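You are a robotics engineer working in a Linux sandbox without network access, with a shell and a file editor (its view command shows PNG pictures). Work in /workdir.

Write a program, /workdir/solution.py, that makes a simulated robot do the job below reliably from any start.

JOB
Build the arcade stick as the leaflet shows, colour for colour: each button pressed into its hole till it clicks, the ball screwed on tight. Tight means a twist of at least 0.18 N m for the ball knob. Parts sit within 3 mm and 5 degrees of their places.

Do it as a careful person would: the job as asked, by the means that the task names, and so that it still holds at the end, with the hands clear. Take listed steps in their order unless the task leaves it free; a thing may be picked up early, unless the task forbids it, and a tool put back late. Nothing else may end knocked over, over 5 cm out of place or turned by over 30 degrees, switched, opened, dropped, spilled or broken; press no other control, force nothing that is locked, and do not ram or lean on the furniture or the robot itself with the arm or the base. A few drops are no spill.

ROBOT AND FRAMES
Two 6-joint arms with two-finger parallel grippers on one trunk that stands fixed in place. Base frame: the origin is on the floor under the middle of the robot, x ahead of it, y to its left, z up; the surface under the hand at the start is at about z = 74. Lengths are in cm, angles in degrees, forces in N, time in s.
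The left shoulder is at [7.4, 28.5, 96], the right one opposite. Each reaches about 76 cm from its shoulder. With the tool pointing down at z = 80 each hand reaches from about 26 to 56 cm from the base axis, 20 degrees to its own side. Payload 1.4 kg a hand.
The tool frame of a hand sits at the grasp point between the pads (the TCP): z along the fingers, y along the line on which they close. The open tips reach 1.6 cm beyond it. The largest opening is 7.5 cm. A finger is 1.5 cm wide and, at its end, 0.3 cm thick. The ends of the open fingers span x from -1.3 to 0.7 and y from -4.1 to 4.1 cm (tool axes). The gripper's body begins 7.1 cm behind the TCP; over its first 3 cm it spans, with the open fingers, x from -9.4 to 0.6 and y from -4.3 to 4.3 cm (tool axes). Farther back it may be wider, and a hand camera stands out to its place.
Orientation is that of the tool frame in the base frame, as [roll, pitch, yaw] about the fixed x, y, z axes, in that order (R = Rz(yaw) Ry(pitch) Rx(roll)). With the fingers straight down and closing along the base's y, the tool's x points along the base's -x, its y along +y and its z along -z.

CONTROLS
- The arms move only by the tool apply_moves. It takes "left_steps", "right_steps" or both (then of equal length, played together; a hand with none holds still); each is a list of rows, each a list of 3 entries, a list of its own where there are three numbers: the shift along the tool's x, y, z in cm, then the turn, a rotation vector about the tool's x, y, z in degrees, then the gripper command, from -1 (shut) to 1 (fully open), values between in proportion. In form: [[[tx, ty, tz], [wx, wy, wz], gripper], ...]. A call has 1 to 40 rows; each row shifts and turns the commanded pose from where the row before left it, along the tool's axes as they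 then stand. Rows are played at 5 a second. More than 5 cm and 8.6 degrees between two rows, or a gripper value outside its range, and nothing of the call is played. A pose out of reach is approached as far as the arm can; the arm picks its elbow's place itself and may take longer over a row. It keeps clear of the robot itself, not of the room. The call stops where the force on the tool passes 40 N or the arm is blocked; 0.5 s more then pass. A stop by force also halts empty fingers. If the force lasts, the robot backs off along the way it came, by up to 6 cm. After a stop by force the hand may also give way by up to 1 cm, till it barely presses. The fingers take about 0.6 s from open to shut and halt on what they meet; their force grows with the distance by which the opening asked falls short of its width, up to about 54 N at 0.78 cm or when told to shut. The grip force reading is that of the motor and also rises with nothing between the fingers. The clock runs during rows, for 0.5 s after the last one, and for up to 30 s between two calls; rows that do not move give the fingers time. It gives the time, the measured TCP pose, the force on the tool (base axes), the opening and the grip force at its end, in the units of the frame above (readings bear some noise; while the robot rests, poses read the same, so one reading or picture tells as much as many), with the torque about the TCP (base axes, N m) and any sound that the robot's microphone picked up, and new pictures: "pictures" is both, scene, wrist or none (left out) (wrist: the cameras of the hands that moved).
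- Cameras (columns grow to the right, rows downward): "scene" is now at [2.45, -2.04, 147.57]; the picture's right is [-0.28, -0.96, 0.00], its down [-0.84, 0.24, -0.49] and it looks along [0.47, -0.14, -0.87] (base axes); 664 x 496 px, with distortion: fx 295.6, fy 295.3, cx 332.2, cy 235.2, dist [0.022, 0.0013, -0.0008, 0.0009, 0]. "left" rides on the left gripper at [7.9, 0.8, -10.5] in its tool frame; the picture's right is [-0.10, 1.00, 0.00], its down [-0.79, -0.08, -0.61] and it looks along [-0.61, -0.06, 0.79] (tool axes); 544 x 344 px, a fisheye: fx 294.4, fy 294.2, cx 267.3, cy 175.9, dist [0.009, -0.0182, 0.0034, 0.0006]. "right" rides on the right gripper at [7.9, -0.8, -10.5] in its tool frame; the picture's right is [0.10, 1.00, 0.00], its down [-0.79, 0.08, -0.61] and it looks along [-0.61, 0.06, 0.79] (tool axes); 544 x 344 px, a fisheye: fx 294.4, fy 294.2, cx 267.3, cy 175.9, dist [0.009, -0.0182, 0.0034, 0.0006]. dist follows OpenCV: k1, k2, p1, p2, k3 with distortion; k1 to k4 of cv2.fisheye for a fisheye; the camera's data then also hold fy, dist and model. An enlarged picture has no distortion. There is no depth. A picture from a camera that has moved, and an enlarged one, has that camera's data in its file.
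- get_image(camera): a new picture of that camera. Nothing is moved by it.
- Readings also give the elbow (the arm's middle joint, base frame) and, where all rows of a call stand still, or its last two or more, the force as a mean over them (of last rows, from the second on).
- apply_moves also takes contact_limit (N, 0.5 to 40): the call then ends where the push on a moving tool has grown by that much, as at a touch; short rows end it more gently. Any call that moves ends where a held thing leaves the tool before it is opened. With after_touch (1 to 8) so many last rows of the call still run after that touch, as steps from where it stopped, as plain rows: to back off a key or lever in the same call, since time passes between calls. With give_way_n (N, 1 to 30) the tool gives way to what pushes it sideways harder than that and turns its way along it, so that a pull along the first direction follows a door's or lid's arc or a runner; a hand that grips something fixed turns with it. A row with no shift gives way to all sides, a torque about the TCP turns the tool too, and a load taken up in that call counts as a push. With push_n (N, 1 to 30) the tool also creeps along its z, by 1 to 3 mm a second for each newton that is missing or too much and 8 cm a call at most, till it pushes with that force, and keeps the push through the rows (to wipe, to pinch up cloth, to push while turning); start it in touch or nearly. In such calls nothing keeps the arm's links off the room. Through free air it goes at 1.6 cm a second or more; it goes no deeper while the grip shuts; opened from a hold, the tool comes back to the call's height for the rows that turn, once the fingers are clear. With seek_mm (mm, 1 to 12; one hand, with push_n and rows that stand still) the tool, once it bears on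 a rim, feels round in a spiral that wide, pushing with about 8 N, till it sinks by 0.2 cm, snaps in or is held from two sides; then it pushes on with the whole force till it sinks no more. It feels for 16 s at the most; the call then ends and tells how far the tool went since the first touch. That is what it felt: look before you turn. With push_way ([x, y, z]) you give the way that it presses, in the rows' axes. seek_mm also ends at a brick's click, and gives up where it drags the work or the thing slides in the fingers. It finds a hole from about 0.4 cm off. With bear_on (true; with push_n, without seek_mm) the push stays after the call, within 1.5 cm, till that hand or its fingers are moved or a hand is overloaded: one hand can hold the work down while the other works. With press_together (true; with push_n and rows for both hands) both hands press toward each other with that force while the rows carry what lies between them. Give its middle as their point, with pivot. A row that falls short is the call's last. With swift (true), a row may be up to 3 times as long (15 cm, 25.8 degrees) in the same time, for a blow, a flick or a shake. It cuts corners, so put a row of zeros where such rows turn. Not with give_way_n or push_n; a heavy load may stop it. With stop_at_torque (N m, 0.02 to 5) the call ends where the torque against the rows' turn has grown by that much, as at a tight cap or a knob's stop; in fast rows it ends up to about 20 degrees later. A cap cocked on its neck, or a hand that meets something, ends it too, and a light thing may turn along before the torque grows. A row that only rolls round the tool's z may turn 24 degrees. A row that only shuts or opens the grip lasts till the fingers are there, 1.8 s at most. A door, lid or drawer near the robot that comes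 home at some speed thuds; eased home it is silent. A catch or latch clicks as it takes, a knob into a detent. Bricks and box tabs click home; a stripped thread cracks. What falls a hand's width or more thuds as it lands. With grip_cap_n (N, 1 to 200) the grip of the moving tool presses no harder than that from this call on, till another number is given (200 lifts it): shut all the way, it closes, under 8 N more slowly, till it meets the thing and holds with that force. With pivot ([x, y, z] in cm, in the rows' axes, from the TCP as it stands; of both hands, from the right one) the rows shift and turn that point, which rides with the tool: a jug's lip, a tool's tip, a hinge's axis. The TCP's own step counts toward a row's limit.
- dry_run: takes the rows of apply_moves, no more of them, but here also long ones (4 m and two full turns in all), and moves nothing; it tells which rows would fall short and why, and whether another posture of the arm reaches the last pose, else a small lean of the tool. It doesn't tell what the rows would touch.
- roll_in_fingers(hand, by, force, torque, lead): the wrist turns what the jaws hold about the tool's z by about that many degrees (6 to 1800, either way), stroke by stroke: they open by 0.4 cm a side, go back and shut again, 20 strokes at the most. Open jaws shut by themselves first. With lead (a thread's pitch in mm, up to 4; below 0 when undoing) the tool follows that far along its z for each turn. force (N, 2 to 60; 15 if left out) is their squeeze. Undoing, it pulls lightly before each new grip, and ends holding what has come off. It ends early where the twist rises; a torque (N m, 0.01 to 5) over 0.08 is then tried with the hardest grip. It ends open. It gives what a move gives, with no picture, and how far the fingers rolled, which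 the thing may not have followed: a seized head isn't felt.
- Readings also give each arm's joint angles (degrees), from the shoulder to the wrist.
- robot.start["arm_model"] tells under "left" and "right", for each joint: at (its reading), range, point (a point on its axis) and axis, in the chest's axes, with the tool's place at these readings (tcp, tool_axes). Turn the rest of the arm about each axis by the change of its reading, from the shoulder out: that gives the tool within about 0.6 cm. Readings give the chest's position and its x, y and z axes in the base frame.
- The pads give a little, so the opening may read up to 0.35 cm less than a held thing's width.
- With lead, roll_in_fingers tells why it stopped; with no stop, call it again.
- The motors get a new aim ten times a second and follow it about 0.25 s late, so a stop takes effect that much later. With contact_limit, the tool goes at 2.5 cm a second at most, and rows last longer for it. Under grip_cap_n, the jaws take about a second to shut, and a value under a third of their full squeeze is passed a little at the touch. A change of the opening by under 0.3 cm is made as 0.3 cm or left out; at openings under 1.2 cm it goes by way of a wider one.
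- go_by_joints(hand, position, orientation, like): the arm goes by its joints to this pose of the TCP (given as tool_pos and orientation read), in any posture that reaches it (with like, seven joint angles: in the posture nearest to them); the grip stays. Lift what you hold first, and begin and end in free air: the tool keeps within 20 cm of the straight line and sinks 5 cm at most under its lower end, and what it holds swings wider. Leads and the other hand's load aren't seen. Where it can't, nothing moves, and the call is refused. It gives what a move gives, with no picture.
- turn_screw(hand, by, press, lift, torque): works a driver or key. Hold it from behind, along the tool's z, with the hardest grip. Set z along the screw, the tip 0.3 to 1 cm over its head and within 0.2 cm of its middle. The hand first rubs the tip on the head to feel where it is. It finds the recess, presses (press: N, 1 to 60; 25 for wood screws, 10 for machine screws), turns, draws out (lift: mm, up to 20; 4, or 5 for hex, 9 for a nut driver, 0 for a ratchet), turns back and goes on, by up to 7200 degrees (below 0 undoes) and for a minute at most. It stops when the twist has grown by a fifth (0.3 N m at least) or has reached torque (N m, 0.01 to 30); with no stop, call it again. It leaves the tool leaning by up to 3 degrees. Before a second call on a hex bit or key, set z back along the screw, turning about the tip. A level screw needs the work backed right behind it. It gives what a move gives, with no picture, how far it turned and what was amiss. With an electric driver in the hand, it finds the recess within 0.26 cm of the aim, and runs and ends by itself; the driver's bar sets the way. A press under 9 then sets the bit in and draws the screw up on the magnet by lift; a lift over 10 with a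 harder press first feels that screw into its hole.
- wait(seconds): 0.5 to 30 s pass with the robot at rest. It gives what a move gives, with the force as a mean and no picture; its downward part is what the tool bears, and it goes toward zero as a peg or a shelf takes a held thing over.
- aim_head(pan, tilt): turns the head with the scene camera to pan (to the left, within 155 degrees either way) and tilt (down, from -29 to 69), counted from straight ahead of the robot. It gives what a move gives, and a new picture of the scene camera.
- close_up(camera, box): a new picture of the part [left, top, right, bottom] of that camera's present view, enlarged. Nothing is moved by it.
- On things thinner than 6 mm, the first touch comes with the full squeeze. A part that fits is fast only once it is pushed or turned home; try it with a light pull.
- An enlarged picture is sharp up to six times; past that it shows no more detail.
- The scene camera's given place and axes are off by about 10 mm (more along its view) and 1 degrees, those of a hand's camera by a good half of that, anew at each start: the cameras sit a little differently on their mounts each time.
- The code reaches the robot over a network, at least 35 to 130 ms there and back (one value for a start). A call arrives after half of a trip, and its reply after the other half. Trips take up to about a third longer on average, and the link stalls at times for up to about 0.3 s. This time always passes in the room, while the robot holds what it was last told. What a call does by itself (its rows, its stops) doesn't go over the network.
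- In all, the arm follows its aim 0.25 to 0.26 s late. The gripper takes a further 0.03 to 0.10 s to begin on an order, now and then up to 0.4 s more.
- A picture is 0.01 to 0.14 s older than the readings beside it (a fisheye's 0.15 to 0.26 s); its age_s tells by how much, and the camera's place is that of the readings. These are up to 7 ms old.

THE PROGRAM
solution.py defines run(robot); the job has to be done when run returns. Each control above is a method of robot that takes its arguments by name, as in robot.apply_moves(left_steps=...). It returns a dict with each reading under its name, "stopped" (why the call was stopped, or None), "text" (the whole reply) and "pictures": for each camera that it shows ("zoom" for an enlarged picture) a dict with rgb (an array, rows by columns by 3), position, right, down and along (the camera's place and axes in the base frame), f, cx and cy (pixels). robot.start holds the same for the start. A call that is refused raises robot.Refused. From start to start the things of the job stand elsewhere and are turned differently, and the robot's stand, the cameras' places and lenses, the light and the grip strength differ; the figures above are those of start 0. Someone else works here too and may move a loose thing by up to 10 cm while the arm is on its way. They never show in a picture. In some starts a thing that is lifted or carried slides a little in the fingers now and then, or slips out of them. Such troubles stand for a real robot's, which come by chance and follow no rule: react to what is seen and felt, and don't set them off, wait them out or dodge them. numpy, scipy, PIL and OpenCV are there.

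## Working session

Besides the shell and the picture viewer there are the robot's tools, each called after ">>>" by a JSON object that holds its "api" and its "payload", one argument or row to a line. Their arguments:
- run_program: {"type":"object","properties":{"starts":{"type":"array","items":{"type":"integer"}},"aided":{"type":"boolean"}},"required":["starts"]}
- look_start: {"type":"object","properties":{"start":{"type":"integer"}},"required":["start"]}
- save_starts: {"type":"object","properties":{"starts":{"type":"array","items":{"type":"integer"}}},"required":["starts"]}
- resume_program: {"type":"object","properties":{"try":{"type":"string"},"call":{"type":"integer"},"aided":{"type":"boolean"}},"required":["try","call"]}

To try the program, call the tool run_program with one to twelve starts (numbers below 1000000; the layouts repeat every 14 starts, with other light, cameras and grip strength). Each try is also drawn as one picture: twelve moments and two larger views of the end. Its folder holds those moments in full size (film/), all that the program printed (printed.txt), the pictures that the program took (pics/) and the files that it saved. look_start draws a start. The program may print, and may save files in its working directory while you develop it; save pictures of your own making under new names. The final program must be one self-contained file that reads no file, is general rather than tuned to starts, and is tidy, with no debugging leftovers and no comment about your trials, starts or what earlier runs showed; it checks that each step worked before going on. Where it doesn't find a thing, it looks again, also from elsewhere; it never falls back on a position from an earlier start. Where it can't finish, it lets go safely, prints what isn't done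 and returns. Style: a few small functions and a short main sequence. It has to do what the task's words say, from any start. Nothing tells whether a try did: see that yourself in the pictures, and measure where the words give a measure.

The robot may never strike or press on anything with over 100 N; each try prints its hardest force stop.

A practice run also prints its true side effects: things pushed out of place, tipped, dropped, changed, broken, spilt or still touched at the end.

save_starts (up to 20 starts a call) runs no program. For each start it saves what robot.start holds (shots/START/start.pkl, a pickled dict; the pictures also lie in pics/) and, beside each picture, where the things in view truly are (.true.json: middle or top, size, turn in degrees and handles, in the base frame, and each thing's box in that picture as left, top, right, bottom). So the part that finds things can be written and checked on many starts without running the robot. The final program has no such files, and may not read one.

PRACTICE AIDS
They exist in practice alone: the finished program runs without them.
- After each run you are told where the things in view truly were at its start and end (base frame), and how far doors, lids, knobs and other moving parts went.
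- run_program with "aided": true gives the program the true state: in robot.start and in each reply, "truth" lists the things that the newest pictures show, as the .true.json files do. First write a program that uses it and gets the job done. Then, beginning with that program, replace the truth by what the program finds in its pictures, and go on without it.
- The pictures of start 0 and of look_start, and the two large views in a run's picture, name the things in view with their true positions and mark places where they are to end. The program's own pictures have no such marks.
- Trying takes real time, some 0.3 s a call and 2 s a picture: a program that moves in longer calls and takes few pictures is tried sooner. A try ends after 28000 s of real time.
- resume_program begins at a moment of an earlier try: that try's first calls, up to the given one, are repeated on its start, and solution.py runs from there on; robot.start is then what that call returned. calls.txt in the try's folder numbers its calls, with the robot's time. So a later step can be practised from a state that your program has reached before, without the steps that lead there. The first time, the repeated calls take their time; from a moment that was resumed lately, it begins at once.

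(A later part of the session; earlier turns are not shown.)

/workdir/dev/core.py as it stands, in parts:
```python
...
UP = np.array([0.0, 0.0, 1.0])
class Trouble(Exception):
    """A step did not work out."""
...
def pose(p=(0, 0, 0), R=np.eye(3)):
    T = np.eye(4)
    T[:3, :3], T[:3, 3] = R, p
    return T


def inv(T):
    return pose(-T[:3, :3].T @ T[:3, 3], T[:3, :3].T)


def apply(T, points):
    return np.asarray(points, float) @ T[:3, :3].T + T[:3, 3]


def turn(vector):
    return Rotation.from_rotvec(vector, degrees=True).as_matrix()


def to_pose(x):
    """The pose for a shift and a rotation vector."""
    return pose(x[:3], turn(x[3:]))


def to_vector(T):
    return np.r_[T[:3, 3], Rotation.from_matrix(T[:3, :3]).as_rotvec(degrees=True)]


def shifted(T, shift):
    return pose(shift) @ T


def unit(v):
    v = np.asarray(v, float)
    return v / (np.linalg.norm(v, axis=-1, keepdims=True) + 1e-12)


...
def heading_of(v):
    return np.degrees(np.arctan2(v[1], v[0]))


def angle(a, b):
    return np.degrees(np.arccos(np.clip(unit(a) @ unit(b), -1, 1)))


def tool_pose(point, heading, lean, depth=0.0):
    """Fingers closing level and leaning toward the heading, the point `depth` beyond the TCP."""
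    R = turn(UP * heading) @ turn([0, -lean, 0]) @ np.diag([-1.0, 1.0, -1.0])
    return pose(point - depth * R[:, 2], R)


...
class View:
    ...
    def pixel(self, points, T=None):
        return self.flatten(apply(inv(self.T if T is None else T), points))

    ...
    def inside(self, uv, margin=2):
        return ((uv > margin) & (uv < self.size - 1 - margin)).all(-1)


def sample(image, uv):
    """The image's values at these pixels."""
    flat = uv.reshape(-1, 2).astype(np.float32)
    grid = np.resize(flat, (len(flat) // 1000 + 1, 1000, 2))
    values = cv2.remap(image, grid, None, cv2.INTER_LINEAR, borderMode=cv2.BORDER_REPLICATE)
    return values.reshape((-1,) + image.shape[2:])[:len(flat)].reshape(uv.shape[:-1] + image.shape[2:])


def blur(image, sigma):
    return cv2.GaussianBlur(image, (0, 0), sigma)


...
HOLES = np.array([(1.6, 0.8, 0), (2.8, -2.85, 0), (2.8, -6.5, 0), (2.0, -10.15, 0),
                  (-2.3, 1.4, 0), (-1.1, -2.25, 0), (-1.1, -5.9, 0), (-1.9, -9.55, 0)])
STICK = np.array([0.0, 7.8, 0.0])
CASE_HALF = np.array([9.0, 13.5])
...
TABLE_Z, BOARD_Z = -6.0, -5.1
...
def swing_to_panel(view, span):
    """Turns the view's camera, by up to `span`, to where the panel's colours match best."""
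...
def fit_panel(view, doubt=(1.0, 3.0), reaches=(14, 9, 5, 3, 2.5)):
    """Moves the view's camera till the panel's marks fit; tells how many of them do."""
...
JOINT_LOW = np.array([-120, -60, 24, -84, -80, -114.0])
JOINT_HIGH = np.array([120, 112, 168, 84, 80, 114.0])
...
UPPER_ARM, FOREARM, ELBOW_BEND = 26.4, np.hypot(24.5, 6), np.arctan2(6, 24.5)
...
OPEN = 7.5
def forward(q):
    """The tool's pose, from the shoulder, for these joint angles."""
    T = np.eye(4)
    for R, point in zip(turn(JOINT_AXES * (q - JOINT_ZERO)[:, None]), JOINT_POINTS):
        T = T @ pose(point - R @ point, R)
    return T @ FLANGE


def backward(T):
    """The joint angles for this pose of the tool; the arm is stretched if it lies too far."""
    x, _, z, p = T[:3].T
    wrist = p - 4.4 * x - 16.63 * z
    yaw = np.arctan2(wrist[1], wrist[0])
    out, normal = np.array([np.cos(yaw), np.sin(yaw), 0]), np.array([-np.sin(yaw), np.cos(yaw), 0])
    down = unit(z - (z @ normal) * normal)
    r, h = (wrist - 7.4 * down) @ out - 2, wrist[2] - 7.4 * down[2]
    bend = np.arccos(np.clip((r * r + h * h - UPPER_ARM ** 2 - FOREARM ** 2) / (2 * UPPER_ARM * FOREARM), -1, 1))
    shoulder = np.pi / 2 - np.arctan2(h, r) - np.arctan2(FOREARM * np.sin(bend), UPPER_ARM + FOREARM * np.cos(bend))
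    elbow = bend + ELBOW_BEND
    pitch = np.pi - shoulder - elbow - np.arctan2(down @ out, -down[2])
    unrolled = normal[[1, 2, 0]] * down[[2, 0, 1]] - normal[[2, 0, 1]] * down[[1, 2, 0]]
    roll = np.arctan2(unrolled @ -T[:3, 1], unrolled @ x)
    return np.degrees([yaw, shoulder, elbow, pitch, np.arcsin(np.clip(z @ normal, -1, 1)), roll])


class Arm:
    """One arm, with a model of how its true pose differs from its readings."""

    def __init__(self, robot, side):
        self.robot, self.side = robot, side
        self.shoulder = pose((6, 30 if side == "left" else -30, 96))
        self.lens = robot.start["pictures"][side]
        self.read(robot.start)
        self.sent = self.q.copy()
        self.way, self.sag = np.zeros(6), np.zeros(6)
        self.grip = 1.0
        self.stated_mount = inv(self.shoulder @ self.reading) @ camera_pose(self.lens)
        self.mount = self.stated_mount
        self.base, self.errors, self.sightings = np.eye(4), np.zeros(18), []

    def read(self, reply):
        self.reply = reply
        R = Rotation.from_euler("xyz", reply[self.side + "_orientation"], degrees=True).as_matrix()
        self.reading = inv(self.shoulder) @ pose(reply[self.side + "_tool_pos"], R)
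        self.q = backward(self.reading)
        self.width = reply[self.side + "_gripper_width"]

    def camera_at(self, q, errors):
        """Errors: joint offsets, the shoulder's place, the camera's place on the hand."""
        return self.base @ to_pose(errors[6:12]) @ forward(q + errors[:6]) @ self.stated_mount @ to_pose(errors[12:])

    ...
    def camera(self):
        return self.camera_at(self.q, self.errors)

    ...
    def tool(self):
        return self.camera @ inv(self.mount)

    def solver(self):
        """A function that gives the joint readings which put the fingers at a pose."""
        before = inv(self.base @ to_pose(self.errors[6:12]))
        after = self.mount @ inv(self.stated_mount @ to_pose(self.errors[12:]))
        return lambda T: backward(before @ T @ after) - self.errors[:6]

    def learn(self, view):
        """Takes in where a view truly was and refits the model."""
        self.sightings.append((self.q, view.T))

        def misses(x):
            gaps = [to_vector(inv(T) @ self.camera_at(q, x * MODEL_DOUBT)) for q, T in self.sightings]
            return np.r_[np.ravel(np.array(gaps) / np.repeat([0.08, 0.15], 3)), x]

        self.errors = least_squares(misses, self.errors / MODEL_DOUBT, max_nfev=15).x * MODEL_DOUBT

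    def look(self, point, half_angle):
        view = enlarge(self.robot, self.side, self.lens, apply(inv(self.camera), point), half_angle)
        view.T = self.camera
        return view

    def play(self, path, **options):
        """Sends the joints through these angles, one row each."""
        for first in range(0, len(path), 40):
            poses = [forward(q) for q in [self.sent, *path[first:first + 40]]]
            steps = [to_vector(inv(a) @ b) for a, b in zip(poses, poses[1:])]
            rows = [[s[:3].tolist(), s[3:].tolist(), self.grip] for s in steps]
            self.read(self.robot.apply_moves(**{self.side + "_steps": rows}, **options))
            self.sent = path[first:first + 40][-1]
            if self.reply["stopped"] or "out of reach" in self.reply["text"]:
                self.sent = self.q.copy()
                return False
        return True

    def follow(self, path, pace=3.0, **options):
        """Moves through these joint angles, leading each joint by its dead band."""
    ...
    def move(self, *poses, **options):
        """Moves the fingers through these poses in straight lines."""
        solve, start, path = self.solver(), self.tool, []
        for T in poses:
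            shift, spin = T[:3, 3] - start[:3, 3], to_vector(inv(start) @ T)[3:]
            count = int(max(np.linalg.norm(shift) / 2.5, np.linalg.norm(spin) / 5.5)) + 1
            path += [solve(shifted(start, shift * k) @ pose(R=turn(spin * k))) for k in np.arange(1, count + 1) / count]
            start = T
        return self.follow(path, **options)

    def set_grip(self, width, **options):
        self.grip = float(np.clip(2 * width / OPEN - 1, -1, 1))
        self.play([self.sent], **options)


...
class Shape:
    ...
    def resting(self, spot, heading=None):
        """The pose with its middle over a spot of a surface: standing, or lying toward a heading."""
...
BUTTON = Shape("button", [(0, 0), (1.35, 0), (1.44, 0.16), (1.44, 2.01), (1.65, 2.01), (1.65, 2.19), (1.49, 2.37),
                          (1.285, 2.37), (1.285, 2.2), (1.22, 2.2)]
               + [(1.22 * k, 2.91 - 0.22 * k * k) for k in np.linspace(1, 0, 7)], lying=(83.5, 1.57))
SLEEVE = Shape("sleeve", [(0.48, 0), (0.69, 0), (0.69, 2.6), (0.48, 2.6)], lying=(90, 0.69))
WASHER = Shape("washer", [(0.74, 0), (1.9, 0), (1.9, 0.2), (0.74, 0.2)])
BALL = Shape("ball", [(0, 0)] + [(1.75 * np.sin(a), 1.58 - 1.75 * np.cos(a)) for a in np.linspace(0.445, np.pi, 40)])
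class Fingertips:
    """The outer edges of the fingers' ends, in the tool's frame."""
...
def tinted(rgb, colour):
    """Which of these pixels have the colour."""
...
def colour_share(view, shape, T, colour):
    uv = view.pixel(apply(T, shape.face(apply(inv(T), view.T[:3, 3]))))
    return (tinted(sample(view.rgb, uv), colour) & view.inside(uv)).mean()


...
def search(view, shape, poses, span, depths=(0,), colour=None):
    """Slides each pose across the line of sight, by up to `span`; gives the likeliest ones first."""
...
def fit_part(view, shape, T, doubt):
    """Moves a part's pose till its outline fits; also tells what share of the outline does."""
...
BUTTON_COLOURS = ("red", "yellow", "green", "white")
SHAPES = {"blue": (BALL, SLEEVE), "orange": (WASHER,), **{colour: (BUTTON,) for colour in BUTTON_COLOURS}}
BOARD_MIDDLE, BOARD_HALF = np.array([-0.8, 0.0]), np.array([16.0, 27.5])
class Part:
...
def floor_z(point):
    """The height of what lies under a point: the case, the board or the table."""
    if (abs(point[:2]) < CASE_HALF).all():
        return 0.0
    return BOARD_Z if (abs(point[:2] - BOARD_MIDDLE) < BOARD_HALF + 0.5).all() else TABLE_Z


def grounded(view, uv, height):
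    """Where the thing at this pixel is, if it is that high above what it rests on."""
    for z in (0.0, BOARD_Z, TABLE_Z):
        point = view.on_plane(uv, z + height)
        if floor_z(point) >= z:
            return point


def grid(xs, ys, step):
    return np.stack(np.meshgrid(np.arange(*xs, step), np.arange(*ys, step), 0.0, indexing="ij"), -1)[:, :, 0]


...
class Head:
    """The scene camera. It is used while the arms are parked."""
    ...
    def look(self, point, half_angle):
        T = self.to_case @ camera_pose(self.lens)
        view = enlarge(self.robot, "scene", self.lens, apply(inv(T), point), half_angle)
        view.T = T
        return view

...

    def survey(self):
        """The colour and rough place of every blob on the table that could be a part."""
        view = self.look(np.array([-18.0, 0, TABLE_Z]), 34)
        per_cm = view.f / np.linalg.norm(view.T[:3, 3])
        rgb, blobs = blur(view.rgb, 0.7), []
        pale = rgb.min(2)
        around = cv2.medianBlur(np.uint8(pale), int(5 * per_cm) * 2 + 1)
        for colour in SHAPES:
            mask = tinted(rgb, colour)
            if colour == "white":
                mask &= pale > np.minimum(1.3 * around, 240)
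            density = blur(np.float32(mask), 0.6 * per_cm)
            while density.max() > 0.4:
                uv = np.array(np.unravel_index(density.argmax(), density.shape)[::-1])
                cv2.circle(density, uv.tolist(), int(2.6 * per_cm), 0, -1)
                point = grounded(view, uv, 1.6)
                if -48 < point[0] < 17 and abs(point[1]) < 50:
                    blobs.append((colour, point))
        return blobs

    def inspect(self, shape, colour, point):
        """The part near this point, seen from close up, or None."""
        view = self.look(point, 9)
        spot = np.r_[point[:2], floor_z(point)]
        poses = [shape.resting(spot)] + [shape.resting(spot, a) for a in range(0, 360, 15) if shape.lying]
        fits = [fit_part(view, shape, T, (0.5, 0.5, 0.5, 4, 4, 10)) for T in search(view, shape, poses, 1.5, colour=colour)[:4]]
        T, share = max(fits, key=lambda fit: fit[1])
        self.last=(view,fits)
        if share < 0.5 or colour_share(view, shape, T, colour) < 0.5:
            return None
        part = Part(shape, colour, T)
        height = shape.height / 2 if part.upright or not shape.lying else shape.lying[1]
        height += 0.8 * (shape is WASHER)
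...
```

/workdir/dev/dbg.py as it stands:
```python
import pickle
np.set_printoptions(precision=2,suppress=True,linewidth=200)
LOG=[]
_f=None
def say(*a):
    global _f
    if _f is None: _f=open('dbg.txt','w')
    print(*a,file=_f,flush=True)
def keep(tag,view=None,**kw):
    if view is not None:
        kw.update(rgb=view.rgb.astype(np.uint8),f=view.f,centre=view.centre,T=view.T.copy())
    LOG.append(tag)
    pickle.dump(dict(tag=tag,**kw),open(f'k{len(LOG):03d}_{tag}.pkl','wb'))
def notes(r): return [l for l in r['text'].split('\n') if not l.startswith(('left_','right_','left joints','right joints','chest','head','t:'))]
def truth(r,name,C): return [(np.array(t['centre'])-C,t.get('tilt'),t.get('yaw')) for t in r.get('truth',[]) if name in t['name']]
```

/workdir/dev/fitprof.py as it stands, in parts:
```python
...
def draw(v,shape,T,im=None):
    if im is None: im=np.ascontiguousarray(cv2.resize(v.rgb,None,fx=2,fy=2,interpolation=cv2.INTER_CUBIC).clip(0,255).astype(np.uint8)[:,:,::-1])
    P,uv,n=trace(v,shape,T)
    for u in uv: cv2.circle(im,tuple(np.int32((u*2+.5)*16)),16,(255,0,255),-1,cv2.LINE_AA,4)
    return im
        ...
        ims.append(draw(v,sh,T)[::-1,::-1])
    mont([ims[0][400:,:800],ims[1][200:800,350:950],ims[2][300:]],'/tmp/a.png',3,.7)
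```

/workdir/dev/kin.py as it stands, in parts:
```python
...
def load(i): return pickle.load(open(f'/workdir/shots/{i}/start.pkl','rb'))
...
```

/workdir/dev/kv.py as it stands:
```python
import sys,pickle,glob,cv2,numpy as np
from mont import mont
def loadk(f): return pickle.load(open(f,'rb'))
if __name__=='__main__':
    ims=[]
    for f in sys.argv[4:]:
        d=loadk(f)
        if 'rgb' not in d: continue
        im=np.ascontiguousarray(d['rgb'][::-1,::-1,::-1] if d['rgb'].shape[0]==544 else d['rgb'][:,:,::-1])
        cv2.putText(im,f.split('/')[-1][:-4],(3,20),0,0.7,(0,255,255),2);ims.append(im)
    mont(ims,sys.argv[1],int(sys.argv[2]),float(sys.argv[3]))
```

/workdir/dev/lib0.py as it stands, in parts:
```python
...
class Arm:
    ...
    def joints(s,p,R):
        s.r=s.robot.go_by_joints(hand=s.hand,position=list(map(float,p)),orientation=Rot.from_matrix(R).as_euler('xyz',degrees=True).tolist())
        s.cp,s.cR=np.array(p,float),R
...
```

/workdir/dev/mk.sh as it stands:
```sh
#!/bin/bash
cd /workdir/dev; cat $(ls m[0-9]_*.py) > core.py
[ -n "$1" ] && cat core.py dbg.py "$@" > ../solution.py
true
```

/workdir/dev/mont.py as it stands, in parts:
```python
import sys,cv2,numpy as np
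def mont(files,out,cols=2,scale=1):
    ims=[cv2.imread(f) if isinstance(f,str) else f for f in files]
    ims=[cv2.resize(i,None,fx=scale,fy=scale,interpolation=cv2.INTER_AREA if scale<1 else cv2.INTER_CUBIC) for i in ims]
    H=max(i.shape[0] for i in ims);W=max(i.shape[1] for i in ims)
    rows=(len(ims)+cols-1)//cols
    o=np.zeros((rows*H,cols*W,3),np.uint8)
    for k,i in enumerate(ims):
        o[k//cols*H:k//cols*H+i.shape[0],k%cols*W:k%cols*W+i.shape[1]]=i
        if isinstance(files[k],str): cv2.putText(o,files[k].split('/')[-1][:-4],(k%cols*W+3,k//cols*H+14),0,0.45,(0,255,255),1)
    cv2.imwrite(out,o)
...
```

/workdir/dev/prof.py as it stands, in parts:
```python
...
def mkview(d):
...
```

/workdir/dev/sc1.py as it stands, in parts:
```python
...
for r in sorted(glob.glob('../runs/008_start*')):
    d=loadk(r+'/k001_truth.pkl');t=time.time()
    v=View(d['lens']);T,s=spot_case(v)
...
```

```bash
cd /workdir/dev; python3 - <<'E'
s=open('m5_scene.py').read()
i=s.index('    def survey(self):')
s=s[:i]+'''    def survey(self):
        """The colour and rough place of every blob on the table that could be a part."""
        view, step = self.look(np.array([-18.0, 0, TABLE_Z]), 34), 0.15
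        uv = view.pixel(grid((-48, 22), (-52, 52), step) + UP * (TABLE_Z + 2))
        rgb, blobs = blur(sample(view.rgb, uv), 0.7), []
        around = cv2.medianBlur(np.uint8(rgb.mean(2)), 81)
        for colour in SHAPES:
            mask = tinted(rgb, colour) & view.inside(uv)
            if colour in ("white", "orange"):
                mask &= (rgb.min(2) if colour == "white" else rgb.max(2)) > np.minimum(1.3 * around, 240)
            disc = cv2.getStructuringElement(cv2.MORPH_ELLIPSE, (9, 9) if colour == "white" else (4, 4))
            mask = np.float32(cv2.morphologyEx(np.uint8(mask), cv2.MORPH_OPEN, disc))
            density = blur(mask, 1.0 / step)
            peaks = (density > 0.22) & (density == cv2.dilate(density, np.ones((25, 25)))) & (blur(mask, 2.5 / step) < 0.5)
            blobs += [(colour, grounded(view, pixel, 1.8)) for pixel in uv[peaks]]
        return blobs

    def inspect(self, shape, colour, point):
        """The part near this point, seen from close up, or None."""
        view = self.look(point, 9)
        spot = np.r_[point[:2], floor_z(point)]
        poses = [shape.resting(spot)] + [shape.resting(spot, a) for a in range(0, 360, 15) if shape.lying]
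        fits = [fit_part(view, shape, T, (0.2, 0.2, 0.2, 0.2, 0.2, 8)) for T in search(view, shape, poses, 1.2, colour=colour)[:4]]
        T, share = max(fits, key=lambda fit: fit[1])
        self.last=(view,fits)
        if share < 0.5 or colour_share(view, shape, T, colour) < 0.4:
            return None
        part = Part(shape, colour, T)
        height = shape.height / 2 if part.upright or not shape.lying else shape.lying[1]
        height += 0.8 * (shape is WASHER)
        return Part(shape, colour, shifted(T, grounded(view, view.pixel(part.middle), height) - part.middle))
'''
open('m5_scene.py','w').write(s)
E
./mk.sh
cat > sc2.py <<'E'
from core import *
from prof import mkview,loadk,mont
from fitprof import draw
import glob,time,pickle
np.set_printoptions(precision=1,suppress=True,linewidth=200)
W=pickle.load(open('W.pkl','rb'));ims=[];S={}
for r in W:
    d=loadk(r+'/k001_truth.pkl');h=Head.__new__(Head)
    def get(n):
        v=mkview(loadk(r+n));v.T=W[r]@v.T;return v
    h.look=lambda p,a:get('/k002_wide.pkl')
    tr=[(t['name'].split()[-1].replace('knob','ball'),np.array(t['centre'])-d['C'],t.get('tilt')) for t in d['truth'] if t['name'].split()[-1] in('button','sleeve','washer','knob')]
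    B=h.survey();out=[]
    for c,p in B:
        n,P,tilt=min(tr,key=lambda t:np.linalg.norm(t[1]-p))
        if np.linalg.norm((P-p)[:2])>1.2: out.append(('false',c,p,round(np.linalg.norm(P-p),1)));continue
        h.look=lambda p,a:get('/k005_L.pkl' if p[1]>0 else '/k006_R.pkl')
        for sh in SHAPES[c]:
            q=h.inspect(sh,c,p);v,f=h.last;T,share=max(f,key=lambda f:f[1])
            S.setdefault((sh.name,c,sh.name==n),[]).append((share,colour_share(v,sh,T,c)))
            if sh.name==n and (not q or abs(angle(q.T[:3,2],UP)-tilt)>20):
                out.append(('bad',c,n,[(int(angle(T[:3,2],UP)),round(s,2)) for T,s in f]))
                u=v.pixel(P)*2;ims.append(cv2.resize(cv2.getRectSubPix(draw(v,sh,T),(130,130),tuple(u)),None,fx=1.5,fy=1.5))
    print(r[-7:],len(B),*out)
np.set_printoptions(precision=2)
for k,v in S.items():print(k,np.min(v,0),np.max(v,0))
if ims:mont(ims[:24],'/tmp/a.png',8,1)
E
time python3 sc2.py | cut -c1-400
```

```text
_start0 11 ('false', 'orange', array([19.5,  6.2, -4.2]), np.float64(31.8)) ('false', 'white', array([20.6,  0. , -4.2]), np.float64(36.4)) ('false', 'white', array([22.1, 10.2, -4.2]), np.float64(32.0))
start11 13 ('false', 'orange', array([20.5,  1.7, -4.2]), np.float64(35.2)) ('bad', 'white', 'button', [(0, np.float64(0.58)), (83, np.float64(0.67)), (83, np.float64(0.55)), (83, np.float64(0.67))]) ('false', 'white', array([ 20.8, -18.2,  -4.2]), np.float64(23.9)) ('false', 'white', array([22.1,  6.1, -4.2]), np.float64(34.0))
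start12 14 ('false', 'orange', array([20.2,  5.3, -4.2]), np.float64(32.8)) ('false', 'white', array([ 20.6, -14.5,  -4.2]), np.float64(28.8)) ('false', 'white', array([ 20.6, -14.4,  -4.2]), np.float64(28.9)) ('false', 'white', array([22.1,  9.7, -4.2]), np.float64(32.3))
start13 12 ('false', 'orange', array([19.7,  7.1, -4.2]), np.float64(31.4)) ('false', 'white', array([22.1, 11.5, -4.2]), np.float64(31.5))
_start2 13 ('false', 'white', array([17.9, -2.4, -4.2]), np.float64(28.2)) ('false', 'white', array([ 19.9, -18.6,  -4.2]), np.float64(20.6)) ('false', 'white', array([22.1,  8.2, -4.2]), np.float64(33.1))
_start3 13 ('bad', 'white', 'button', [(0, np.float64(0.63)), (83, np.float64(0.69)), (83, np.float64(0.68)), (83, np.float64(0.45))]) ('bad', 'white', 'button', [(0, np.float64(0.63)), (83, np.float64(0.71)), (83, np.float64(0.72)), (83, np.float64(0.64))]) ('false', 'white', array([ 20.9, -12. ,  -4.2]), np.float64(33.7)) ('false', 'white', array([22.1, 14. , -4.2]), np.float64(30.6))
_start4 13 ('false', 'orange', array([20.3,  5.1, -4.2]), np.float64(33.0)) ('bad', 'green', 'button', [(0, np.float64(0.56)), (83, np.float64(0.58)), (83, np.float64(0.61)), (83, np.float64(0.46))]) ('false', 'white', array([22.1,  9.5, -4.2]), np.float64(32.3))
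_start6 11 ('false', 'orange', array([20.3,  8.3, -4.2]), np.float64(31.3)) ('bad', 'white', 'button', [(0, np.float64(0.62)), (83, np.float64(0.69)), (83, np.float64(0.72)), (83, np.float64(0.44))])
_start8 11 ('bad', 'yellow', 'button', [(83, np.float64(0.78)), (0, np.float64(0.7)), (83, np.float64(0.73)), (83, np.float64(0.56))]) ('bad', 'white', 'button', [(0, np.float64(0.66)), (83, np.float64(0.73)), (83, np.float64(0.4)), (83, np.float64(0.7))]) ('bad', 'white', 'button', [(0, np.float64(0.67)), (83, np.float64(0.81)), (83, np.float64(0.75)), (83, np.float64(0.82))]) ('false', 'white', 
_start9 13 ('false', 'orange', array([21.1,  2.8, -4.2]), np.float64(32.7)) ('bad', 'red', 'button', [(83, np.float64(0.7)), (83, np.float64(0.75)), (0, np.float64(0.71)), (83, np.float64(0.75))]) ('false', 'yellow', array([-7.1,  2.1,  1.8]), np.float64(8.9)) ('bad', 'green', 'button', [(0, np.float64(0.64)), (83, np.float64(0.62)), (83, np.float64(0.65)), (83, np.float64(0.66))]) ('bad', 'green'
('ball', 'blue', True) [0.81 0.65] [0.93 0.88]
('sleeve', 'blue', False) [0.42 0.54] [0.66 0.92]
('washer', 'orange', True) [0.96 0.95] [1. 1.]
('button', 'red', True) [0.6  0.89] [0.85 0.98]
('button', 'yellow', True) [0.63 0.77] [0.84 1.  ]
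('button', 'green', True) [0.54 0.54] [0.85 0.85]
('button', 'white', True) [0.57 0.95] [0.82 1.  ]
('ball', 'blue', False) [0.33 0.26] [0.49 0.26]
('sleeve', 'blue', True) [0.86 0.69] [0.94 0.71]
real	0m42.660s
user	0m42.284s
sys	0m0.519s
```

```bash
cd /workdir/dev; sed -i 's/grid((-48, 22), (-52, 52), step)/grid((-48, 16), (-52, 52), step)/' m5_scene.py
python3 - <<'E'
s=open('m3_arm.py').read()
i=s.index('def backward(T):');j=s.index('class Arm:')
s=s[:i]+'''def backward(T):
    """The joint angles for poses of the tool; the arm is stretched where they lie too far."""
    def dot(a, b):
        return (a * b).sum(-1)

    x, y, z, p = np.moveaxis(T[..., :3, :], -1, 0)
    wrist = p - 4.4 * x - 16.63 * z
    out = unit(wrist * [1, 1, 0])
    normal = np.cross(UP, out)
    down = unit(z - dot(z, normal)[..., None] * normal)
    r, h = dot(wrist - 7.4 * down, out) - 2, (wrist - 7.4 * down) @ UP
    bend = np.arccos(np.clip((r * r + h * h - UPPER_ARM ** 2 - FOREARM ** 2) / (2 * UPPER_ARM * FOREARM), -1, 1))
    shoulder = np.arctan2(r, h) - np.arctan2(FOREARM * np.sin(bend), UPPER_ARM + FOREARM * np.cos(bend))
    elbow = bend + ELBOW_BEND
    pitch = np.pi - shoulder - elbow - np.arctan2(dot(down, out), down @ -UP)
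    unrolled = np.cross(normal, down)
    return np.degrees(np.stack([np.arctan2(out[..., 1], out[..., 0]), shoulder, elbow, pitch,
                                np.arcsin(np.clip(dot(z, normal), -1, 1)),
                                np.arctan2(dot(unrolled, -y), dot(unrolled, x))], -1))


def leeway(q):
    """How far the joints are from their limits."""
    return np.minimum(q - JOINT_LOW, JOINT_HIGH - q).min(-1)


'''+s[j:]
s=s.replace('''        self.base, self.errors, self.sightings = np.eye(4), np.zeros(18), []
''','''        self.base, self.errors, self.sightings = np.eye(4), np.zeros(18), []
        self.offset = np.eye(4)  # what the latest picture showed to be amiss in the model
''')
s=s.replace('return self.camera_at(self.q, self.errors)','return self.offset @ self.camera_at(self.q, self.errors)')
i=s.index('    def solver(self):');j=s.index('    def learn(')
s=s[:i]+'''    def joints(self, T):
        """The joint readings that put the fingers at these poses."""
        before = inv(self.offset @ self.base @ to_pose(self.errors[6:12]))
        after = self.mount @ inv(self.stated_mount @ to_pose(self.errors[12:]))
        return backward(before @ T @ after) - self.errors[:6]

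'''+s[j:]
s=s.replace('''    def look(self, point, half_angle):
''','''    def look(self, point, half_angle):
        self.rest()
''')
s=s.replace("solve, start, path = self.solver(), self.tool, []","start, path = self.tool, []").replace("[solve(shifted(","[self.joints(shifted(")
i=s.index('    def set_grip(')
s=s[:i]+'''    def settle(self, T, tolerance=0.06):
        """Moves the fingers to a pose in free air and corrects what the soft joints leave."""
        self.move(T)
        for _ in range(4):
            if np.linalg.norm(self.tool[:3, 3] - T[:3, 3]) > tolerance:
                self.follow([self.q + 0.7 * (self.joints(T) - self.q)])

    def rest(self):
        """Lets the arm come to rest if it has moved since it last did."""
        if self.swaying:
            self.play([self.sent] * 2)
        self.swaying = False

    def park(self):
        side = 1 if self.side == "left" else -1
        self.offset = np.eye(4)
        self.follow([backward(tool_pose(np.array([19.0, 14 * side, 4]), 0, 0))])

    def set_grip(self, width, **options):
        self.grip = float(np.clip(2 * width / OPEN - 1, -1, 1))
        self.play([self.sent], **options)


'''
s=s.replace("            self.sent = path[first:first + 40][-1]\n","            self.sent, self.swaying = path[first:first + 40][-1], True\n")
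s=s.replace("        self.grip = 1.0\n","        self.grip, self.swaying = 1.0, False\n")
open('m3_arm.py','w').write(s)
E
cat > m6_plan.py <<'E'
# ---------------------------------------------------------------- planning

# Per part: the height at which it is held, how far beyond the TCP that is, and the opening on the way to it.
HOLDS = {BUTTON: (2.1, 0.9, 5.0), SLEEVE: (1.9, 1.0, 3.2), WASHER: (0.1, 1.15, 5.4), BALL: (1.58, 0.6, 5.2)}
SPINS, LEANS = np.arange(-180, 180, 7.5), np.arange(-72, 109, 4)
GRASPS = np.array([[tool_pose(np.zeros(3), spin, lean) for spin in SPINS] for lean in LEANS])


def hand_spheres(width):
    """The hand as spheres (x, y, z, radius) in the tool's frame."""
    spheres = [(8.6, 0, -11.4, 1.5), (5, 0, -12.5, 1.5), (-4.4, 0, -16.6, 5)]
    spheres += [(x, y, -8.6, 1.5) for x in (-7.9, -4.4, -0.9) for y in (-3.3, 0, 3.3)]
    for z, far, thick in ((1.6, -0.6, 0.25), (0.5, -1.3, 0.4), (-1.2, -2.4, 0.7), (-3, -4, 1.5), (-5, -6, 2.2)):
        spheres += [(x, side * (width / 2 + y), z, 0) for x in (far, 0.6) for y in (0, thick) for side in (-1, 1)]
    return np.array(spheres)


def clearance(points, others):
    """How far these points are from the fixed things and from other parts, given by their middles."""
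    def box(middle, half, top):
        gaps = np.concatenate([abs(points[..., :2] - middle) - half, points[..., 2:] - top], -1)
        return np.linalg.norm(np.maximum(gaps, 0), axis=-1) + np.minimum(gaps.max(-1), 0)

    gaps = [points[..., 2] - TABLE_Z, 20 - points[..., 0], box(0, CASE_HALF, 0),
            box(BOARD_MIDDLE, BOARD_HALF, BOARD_Z), box(STICK[:2], 0.5, 3.5)]
    for middle in others:
        gaps.append(np.maximum(np.linalg.norm(points[..., :2] - middle[:2], axis=-1) - 1.75, points[..., 2] - middle[2] - 1.5))
    return np.min(gaps, 0)


def grasp_costs(arm, shape, T, width, others):
    """For a part at pose T: the tool's poses by lean and spin, and how awkward each of them is."""
    height, depth, _ = HOLDS[shape]
    tools = T @ pose(UP * height) @ GRASPS @ pose(-UP * depth)
    q = arm.joints(tools)
    slack = np.minimum(leeway(q), leeway(arm.joints(shifted(tools, 4 * UP))))
    usable, spheres = slack > 2, hand_spheres(width)
    points = spheres[:, :3] @ tools[usable][:, :3, :3].transpose(0, 2, 1) + tools[usable][:, None, :3, 3]
    gap = (clearance(points, others) - spheres[:, 3]).min(-1)
    costs = np.full(slack.shape, np.inf)
    costs[usable] = (np.where(gap > 0.1, 0.3 / np.maximum(gap, 0.1), np.inf) + 5 / slack[usable]
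                     + (q[usable][:, 4] / 70) ** 2 + (q[usable][:, 5] / 110) ** 2)
    return tools, costs


E
cat > m7_hand.py <<'E'
# ---------------------------------------------------------------- using a hand's camera

def calibrate(arm):
    """Learns from pictures of the panel where the hand's camera truly is."""
    toward = heading_of(-arm.base[:3, 3])
    for swing, lean, distance in ((0, 25, 30), (-35, 25, 26), (0, 15, 42), (35, 25, 26), (30, 45, 20),
                                  (0, 45, 17), (-30, 45, 20), (0, 40, 42)):
        T = tool_pose(np.zeros(3), toward + swing, lean)
        sight = turn(UP * (toward + swing)) @ turn([0, 70 - lean, 0])[:, 0]
        poses = [shifted(T, -d * sight - (T @ arm.mount)[:3, 3]) for d in range(distance, 60)]
        reachable = [q for q in arm.joints(np.array(poses)) if leeway(q) > 3]
        if reachable:
            arm.follow(reachable[:1])
            view = arm.look(np.zeros(3), 32 if distance < 40 else 22)
            swing_to_panel(view, 12 if len(arm.sightings) < 1 else 5.25)
            n=fit_panel(view);say('cal',arm.side,n,to_vector(inv(arm.camera)@view.T))
            if n > 300:
                arm.learn(view)
    if len(arm.sightings) < 4:
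        raise Trouble(f"the {arm.side} hand's camera did not find the case")


def find_fingers(arm):
    """Learns where the fingertips are in the camera's view, with the table behind them."""
    for heading in (0, 20, -20):
        arm.follow([backward(tool_pose(np.array([26.0, 0, -4]), heading, 0))])
        T = np.eye(4)
        for width, span, depths in ((0, 1.5, (0,)), (6, 0, np.arange(-2, 2, 0.1))):
            arm.set_grip(width)
            view = arm.look(apply(arm.tool, UP * 1.2), 17)
            view.T, tips = arm.mount, Fingertips(arm.width)
            T, share = fit_part(view, tips, search(view, tips, [T], span, depths)[0], (0.2, 0.2, 0.2, 0.3, 0.3, 0.3))
        say('tips',share,to_vector(T))
        if share > 0.7:
            arm.mount = inv(T) @ arm.mount
            return
    raise Trouble(f"the {arm.side} fingertips were not seen")


def see(view, part, span, depth=0.5, doubt=2.0):
    """The part's pose as this view shows it, or None."""
    T = search(view, part.shape, [part.T], span, (-depth, 0, depth), part.colour)[0]
    T, share = fit_part(view, part.shape, T, (0.4, 0.4, 0.4) + (doubt,) * 3)
    cs=colour_share(view, part.shape, T, part.colour)
    say('  see',part,round(share,2),round(cs,2),T[:3,3]-part.T[:3,3],T[:3,2]);keep('see',view,P=T,shape=part.shape.name)
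    return T if share > 0.4 and cs > 0.3 else None


def find_panel(arm, point):
    """Corrects the arm's pose by the panel's marks about a point; gives the view."""
    view = arm.look(point, 32)
    believed = view.T
    n=fit_panel(view, (0.4, 1.0));say('  panel',n,apply(view.T@inv(believed),point)-point,to_vector(view.T@inv(believed))[3:])
    if n > 80:
        arm.offset = view.T @ inv(believed) @ arm.offset
    else:
        view.T = believed
    return view


E
cat > e9.py <<'E'
def start(robot,sides=('left','right')):
    arms={s:Arm(robot,s) for s in ('left','right')}
    for a in arms.values(): a.park()
    head=Head(robot)
    case=inv(head.to_case);case=pose(case[:3,3],turn(UP*heading_of(case[:3,0])))
    for a in arms.values(): a.base=inv(case)@a.shoulder
    for s in sides:
        calibrate(arms[s]);find_fingers(arms[s]);arms[s].park()
    return arms,head
def state(a,tag=''):
    say('   ',tag,'tool',a.tool[:3,3],'dq',a.sent-a.q,'F',a.reply[a.side+'_force'],'w',a.width,a.reply[a.side+'_grasp_force'],notes(a.reply))
def run(robot):
    C=np.array([t for t in robot.start['truth'] if 'case' in t['name']][0]['centre'],float);C[2]=80
    arms,head=start(robot,('right',))
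    a=arms['right']
    blobs=head.survey()
    todo=sorted([b for b in blobs if b[0] in BUTTON_COLOURS],key=lambda b:b[1][1])[:3]
    for k,(c,p) in enumerate(todo):
        part=head.inspect(BUTTON,c,p);keep('insp',head.last[0],P=part.T,shape='button');say(c,part.middle+C,[(int(T[2,2]),round(s,2)) for T,s in head.last[1]])
        part.T=pose(part.T[:3,3])
        others=[q for _,q in blobs if np.linalg.norm(q-p)>1]
        goal=pose(HOLES[3-k]-UP*.9)
        t1,c1=grasp_costs(a,BUTTON,part.T,5,others);t2,c2=grasp_costs(a,BUTTON,goal,4.1,[])
        i=np.argmin(c1.min(1)+c2.min(1)+(LEANS/60)**2);G=t1[i,c1[i].argmin()];H=t2[i,c2[i].argmin()]
        say('lean',LEANS[i],SPINS[c1[i].argmin()],SPINS[c2[i].argmin()],c1[i].min(),c2[i].min())
        a.set_grip(5);a.follow([a.joints(shifted(G,UP*12))])
        for h,span in ((4,1.5),(0,.4)):
            a.settle(shifted(G,UP*h),.15 if h else .06)
            v=a.look(part.middle,17);T=see(v,part,span)
            a.offset=pose(part.middle-apply(T,UP*1.455))@a.offset
        a.settle(G);state(a,'pre')
        a.set_grip(0,grip_cap_n=25);state(a,'grip')
        hold=inv(G)@part.T
        a.move(shifted(G,UP*12));state(a,'lift')
        a.offset=np.eye(4)
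        a.follow([a.joints(shifted(H,UP*7))])
        v=a.look(apply(a.tool@hold,UP*1.4),14);T=see(v,Part(BUTTON,c,a.tool@hold),.6,doubt=5);hold=inv(a.tool)@T
        def tool_for(z):
            now=H@hold;R=Rotation.align_vectors([UP],[now[:3,2]])[0].as_matrix()
            return pose(HOLES[3-k]+UP*z,R@now[:3,:3])@inv(hold)
        for z in (2.5,.5):
            a.settle(tool_for(z));v=find_panel(a,HOLES[3-k]);T=see(v,Part(BUTTON,c,a.tool@hold),.3);say('   at',T[:3,3]-HOLES[3-k])
        a.settle(tool_for(.4),.04)
        for z in (0,-.45,-.9):
            a.move(tool_for(z));state(a,f'z{z}');say('   foot',(a.tool@hold)[:3,3]-HOLES[3-k])
        v=find_panel(a,HOLES[3-k]);keep('in',v);say(truth(a.robot.get_image(camera='right'),'button',C))
        a.set_grip(4.1);state(a,'open')
        a.move(shifted(a.tool,UP*3));v=find_panel(a,HOLES[3-k]);keep('released',v)
        say([t for t in truth(a.robot.get_image(camera='right'),'button',C) if t[0][2]>-3])
        if k==2: break
        a.move(shifted(a.tool,UP*5));a.park()
E
./mk.sh e9.py; python3 -c "
from core import *
q=np.array([10,20,60,30,10,-40.]);print(backward(forward(q)),backward(np.array([forward(q)]*2)))"
```

```text
[ 10.  20.  60.  30.  10. -40.] [[ 10.  20.  60.  30.  10. -40.]
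 [ 10.  20.  60.  30.  10. -40.]]
```

>>> {"api": "run_program", "payload": {
  "starts": [4],
  "aided": true
}}

```text
start 4: the program ran to its end; ended at 180 s after 188 calls; force stops 0; side effects: none; picture: runs/009_start4/film.png
truly, at the start (base frame, cm): arcade stick case middle [58.0, -7.0, 79.2], turned -90.0 degrees; shaft sleeve middle [39.9, 18.6, 74.7], turned 90.0 degrees; dust washer middle [51.2, 17.0, 75.8], turned -90.0 degrees; arcade button middle [32.2, -18.6, 75.4], turned 30.0 degrees; arcade button middle [45.4, 18.0, 76.3], turned -14.0 degrees; arcade button middle [32.4, -5.4, 75.4], turned -102.0 degrees; arcade button middle [35.1, -11.7, 75.4], turned 171.0 degrees; arcade button middle [37.5, -27.8, 75.4], turned -28.0 degrees; arcade button middle [36.5, 4.0, 75.4], turned 122.0 degrees; arcade button middle [35.9, 16.1, 75.4], turned 140.0 degrees; arcade button middle [44.8, -29.7, 76.3], turned 55.0 degrees; ball knob middle [56.0, -31.0, 76.6], turned -121.0 degrees; arcade stick work board middle [57.2, -7.0, 74.8], turned -90.0 degrees; teal t-shirt middle [60.2, 37.0, 75.1], its own corners (two of the hem, then the upper outer ends) [[44.5, 32.4, 74.9], [44.5, 41.6, 75.0], [54.7, 47.0, 75.0], [54.7, 26.9, 75.0]], the middle of its top edge [41.9, 37.0, 74.2], 28% lying open
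truly, at the end (base frame, cm): arcade stick case middle [58.0, -7.0, 79.2], turned -90.0 degrees; shaft sleeve middle [39.9, 18.6, 74.7], turned 90.0 degrees; dust washer middle [51.2, 17.0, 75.8], turned -90.0 degrees; arcade button middle [61.1, -9.7, 80.8], turned 45.0 degrees; arcade button middle [45.4, 18.0, 76.3], turned -13.0 degrees; arcade button middle [32.4, -5.4, 75.4], turned -102.0 degrees; arcade button middle [35.1, -11.7, 75.4], turned 171.0 degrees; arcade button middle [60.8, -13.5, 79.4], turned -9.0 degrees; arcade button middle [36.5, 4.0, 75.4], turned 122.0 degrees; arcade button middle [35.9, 16.1, 75.4], turned 140.0 degrees; arcade button middle [60.0, -17.2, 79.3], turned 70.0 degrees; ball knob middle [56.0, -31.0, 76.6], turned -120.0 degrees; arcade stick work board middle [57.2, -7.0, 74.8], turned -90.0 degrees; arcade stick leaflet middle [85.5, -7.0, 87.3], turned -90.0 degrees; teal t-shirt middle [60.2, 37.0, 75.1], its own corners (two of the hem, then the upper outer ends) [[44.5, 32.4, 74.9], [44.5, 41.6, 75.0], [54.7, 47.0, 75.0], [54.7, 26.9, 75.0]], the middle of its top edge [41.9, 37.0, 74.2], 28% lying open
```

```bash
cd /workdir/dev; cut -c1-210 ../runs/009_start4/dbg.txt; python3 kv.py /tmp/a.png 6 0.55 ../runs/009_start4/k0{01,02,03,04,05,06,07,08}* ../runs/009_start4/k0{1[5-9],2[0-4]}*
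```

```text
cal right 552 [ 1.21 -1.55 -0.28 -6.65  0.75 -3.15]
cal right 566 [ 0.17  1.49 -0.16 -4.18  1.07  2.95]
cal right 542 [ 0.48 -2.33  0.12 -2.99  0.12  0.56]
cal right 538 [-0.24 -0.01 -0.76  0.13  0.71 -0.2 ]
cal right 481 [-0.83 -0.46 -0.42  1.49  0.78 -1.15]
cal right 531 [-0.56 -0.54 -0.22  1.93  0.1  -1.29]
cal right 569 [-0.98  1.62  0.32  0.36  0.26 -0.24]
tips 1.0 [ 0.12 -0.11 -0.29  0.05  0.3   0.12]
yellow [ 44.85 -29.75  76.36] [(0, np.float64(0.77)), (0, np.float64(0.49)), (0, np.float64(0.5)), (0, np.float64(0.48))]
lean 32 0.0 15.0 0.35071203838909193 1.2235973323279192
  see yellow button 0.72 0.68 [-1.42  0.65 -0.16] [-0.01 -0.01  1.  ]
  see yellow button 0.6 0.68 [ 0.22  0.15 -0.  ] [-0.03 -0.01  1.  ]
    pre tool [-13.65 -22.7   -2.3 ] dq [ 0.11 -0.38  0.48 -0.27 -0.22  0.03] F [0.6, -0.1, -1.2] w 4.99 0.0 []
    grip tool [-13.64 -22.72  -2.3 ] dq [ 0.14 -0.39  0.5  -0.28 -0.23  0.06] F [1.3, -0.5, -0.3] w 3.2 22.3 []
    lift tool [-13.75 -22.58   9.57] dq [ 0.14 -0.55 -0.16  0.   -0.43  0.11] F [-0.9, -0.4, -3.0] w 3.2 22.0 []
  see yellow button 0.47 0.67 [0.15 0.05 0.07] [-0.05 -0.01  1.  ]
  panel 357 [-0.34 -0.05 -0.36] [-0.82  0.18  0.03]
  see yellow button 0.57 0.79 [ 0.    0.03 -0.06] [0.03 0.01 1.  ]
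   at [-0.33 -0.04  1.89]
  panel 305 [0.09 0.03 0.06] [0.03 0.06 0.04]
  see yellow button 0.57 0.86 [-0.17 -0.05  0.02] [ 0.05 -0.    1.  ]
   at [-0.21 -0.05  0.13]
    z0 tool [  1.45 -10.31   3.04] dq [ 0.02  0.16  0.35 -0.47 -0.34  0.1 ] F [1.1, 0.2, 1.2] w 3.2 22.4 []
   foot [-0.06  0.    0.22]
    z-0.45 tool [  1.66 -10.23   2.82] dq [-0.11  0.43  0.73 -0.71 -0.03 -0.12] F [-13.1, -1.9, 0.9] w 3.2 21.8 []
   foot [0.16 0.07 0.  ]
    z-0.9 tool [  1.62 -10.33   2.28] dq [-0.09  0.57  1.22 -1.13  0.12 -0.21] F [-6.8, -0.9, 0.9] w 3.2 22.1 []
   foot [ 0.11 -0.02 -0.54]
  panel 294 [0.09 0.05 0.04] [ 0.03 -0.06  0.05]
[(array([-25.8, -11.6,  -4.6]), 0, 30.0), (array([-12.6,  25. ,  -3.7]), 0, -14.0), (array([-25.6,   1.6,  -4.6]), 0, -102.0), (array([-22.9,  -4.7,  -4.6]), 0, 171.0), (array([-20.5, -20.8,  -4.6]), 0, -28.0),
    open tool [  1.63 -10.28   2.04] dq [-0.11  0.83  0.05 -0.13  0.13 -0.23] F [-1.5, 0.7, 0.7] w 4.1 0.0 []
  panel 333 [-0.1  -0.09 -0.11] [-0.11  0.2  -0.02]
[(array([  2. , -10.2,  -0.7]), 0, 70.0)]
green [ 37.5  -27.85  75.45] [(0, np.float64(0.78)), (0, np.float64(0.45)), (0, np.float64(0.4)), (0, np.float64(0.31))]
lean 36 0.0 15.0 0.439793901595011 1.2414631097718654
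  see green button 0.47 0.54 [-1.11  0.86 -0.24] [-0.03 -0.02  1.  ]
  see green button 0.48 0.45 [-0.02  0.14  0.19] [-0.03  0.    1.  ]
    pre tool [-21.   -20.81  -3.13] dq [-0.41 -0.55  0.34 -0.56  0.57 -0.37] F [-0.3, 0.1, -0.6] w 4.99 0.0 []
    grip tool [-21.   -20.86  -3.12] dq [-0.18 -0.53  0.33 -0.55  0.25 -0.34] F [-0.2, 1.6, -0.2] w 3.18 20.4 []
    lift tool [-20.89 -20.87   8.99] dq [ 0.4  -0.23 -0.51  0.37 -0.63  0.53] F [0.5, -0.4, -2.5] w 3.18 21.3 []
  see green button 0.42 0.59 [ 0.07  0.06 -0.04] [-0.04 -0.02  1.  ]
  panel 354 [-0.27 -0.23 -0.45] [-0.74  0.42 -0.09]
  see green button 0.58 0.66 [-0.2  -0.07  0.03] [0.05 0.03 1.  ]
   at [-0.54 -0.26  1.79]
  panel 342 [-0.12  0.23  0.02] [0.02 0.05 0.33]
  see green button 0.59 0.68 [-0.06 -0.03 -0.01] [0.03 0.01 1.  ]
   at [-0.2   0.21  0.33]
    z0 tool [ 2.36 -6.7   3.02] dq [-0.16 -0.57  0.54 -0.57  0.12 -0.01] F [-1.6, 0.4, 0.7] w 3.18 20.9 []
   foot [ 0.05 -0.06  0.13]
    z-0.45 tool [ 2.5  -6.55  3.02] dq [-0.05  0.29  0.71 -1.04 -0.11  0.1 ] F [-4.8, -1.5, 1.8] w 3.18 20.4 []
   foot [0.2  0.08 0.14]
    z-0.9 tool [ 2.4  -6.58  2.08] dq [-0.14  0.75  0.31 -0.04 -0.03 -0.21] F [6.0, 1.4, 0.5] w 3.18 21.3 []
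   foot [ 0.1   0.06 -0.81]
  panel 325 [0.14 0.01 0.04] [ 0.04 -0.03 -0.05]
[(array([-25.8, -11.6,  -4.6]), 0, 30.0), (array([-12.6,  25. ,  -3.7]), 0, -14.0), (array([-25.6,   1.6,  -4.6]), 0, -102.0), (array([-22.9,  -4.7,  -4.6]), 0, 171.0), (array([ 2.8, -6.5,  0.6]), 2, -13.0), (a
    open tool [ 2.55 -6.57  2.06] dq [-0.15  0.57  0.56 -0.22 -0.03 -0.22] F [-2.4, -0.8, 1.1] w 4.08 0.0 []
  panel 343 [-0.22 -0.01 -0.08] [-0.06 -0.01  0.03]
[(array([ 2.8, -6.5, -0.6]), 0, -13.0), (array([  2. , -10.2,  -0.7]), 0, 70.0)]
red [ 32.18 -18.67  75.45] [(0, np.float64(0.72)), (0, np.float64(0.43)), (0, np.float64(0.45)), (0, np.float64(0.44))]
lean 36 15.0 22.5 0.5430122425987178 1.289931299478079
  see red button 0.73 0.78 [-0.86  0.85  0.2 ] [-0.01 -0.01  1.  ]
  see red button 0.57 0.67 [0.21 0.21 0.08] [-0.04 -0.02  1.  ]
    pre tool [-26.37 -11.81  -3.17] dq [ 0.27 -0.33 -0.21 -0.2  -0.16  0.19] F [0.5, -0.7, -0.7] w 4.98 0.1 []
    grip tool [-26.15 -11.62  -3.06] dq [-0.02 -0.39  0.2  -0.29  0.08  0.04] F [-0.1, -0.5, 0.2] w 3.2 22.5 []
    lift tool [-26.51 -11.87   8.66] dq [ 0.1  -0.23 -0.28 -0.1  -0.22  0.28] F [1.5, -0.6, -3.8] w 3.2 22.2 []
  see red button 0.42 0.77 [-0.13  0.02 -0.15] [-0.02 -0.03  1.  ]
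  panel 73 [-0.43  0.08 -0.72] [-0.49  0.32  2.  ]
  see red button 0.61 0.83 [-0.02 -0.04  0.04] [-0.02  0.    1.  ]
   at [-0.03 -0.    2.5 ]
  panel 67 [-0.23  0.17 -0.63] [-0.74  0.06  2.16]
  see red button 0.45 0.81 [ 0.67  0.21 -0.31] [-0.01 -0.02  1.  ]
   at [0.71 0.19 0.22]
    z0 tool [ 2.6  -2.99  3.48] dq [-0.19  0.99  2.14 -1.72 -0.43 -0.23] F [-7.1, -1.7, 3.6] w 3.2 22.4 []
   foot [ 0.11 -0.03  0.49]
    z-0.45 tool [ 2.81 -2.92  3.38] dq [-0.15  1.82  2.01 -1.29 -0.17 -0.14] F [-5.0, 0.1, 5.4] w 3.2 22.1 []
   foot [0.37 0.06 0.4 ]
    z-0.9 tool [ 2.95 -2.9   3.3 ] dq [-0.13  2.87  2.13 -0.92 -0.02 -0.42] F [-5.0, -0.8, 7.7] w 3.2 22.0 []
   foot [0.53 0.08 0.32]
  panel 347 [-0.51 -0.01 -0.49] [-0.46  0.17  0.25]
[(array([ 2.5, -2.9,  1.2]), 8, 37.0), (array([-12.6,  25. ,  -3.7]), 0, -13.0), (array([-25.6,   1.6,  -4.6]), 0, -102.0), (array([-22.9,  -4.7,  -4.6]), 0, 171.0), (array([ 2.8, -6.5, -0.6]), 0, -13.0), (arra
    open tool [ 2.32 -2.87  1.8 ] dq [-0.11  1.66  2.49 -0.88 -0.21 -0.39] F [-4.7, -2.0, 6.2] w 4.1 0.0 []
  panel 361 [-0.24 -0.15 -0.12] [-0.24  0.2  -0.14]
[(array([ 3.1, -2.7,  0.8]), 48, 45.0), (array([ 2.8, -6.5, -0.6]), 0, -9.0), (array([  2. , -10.2,  -0.7]), 0, 70.0)]
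```

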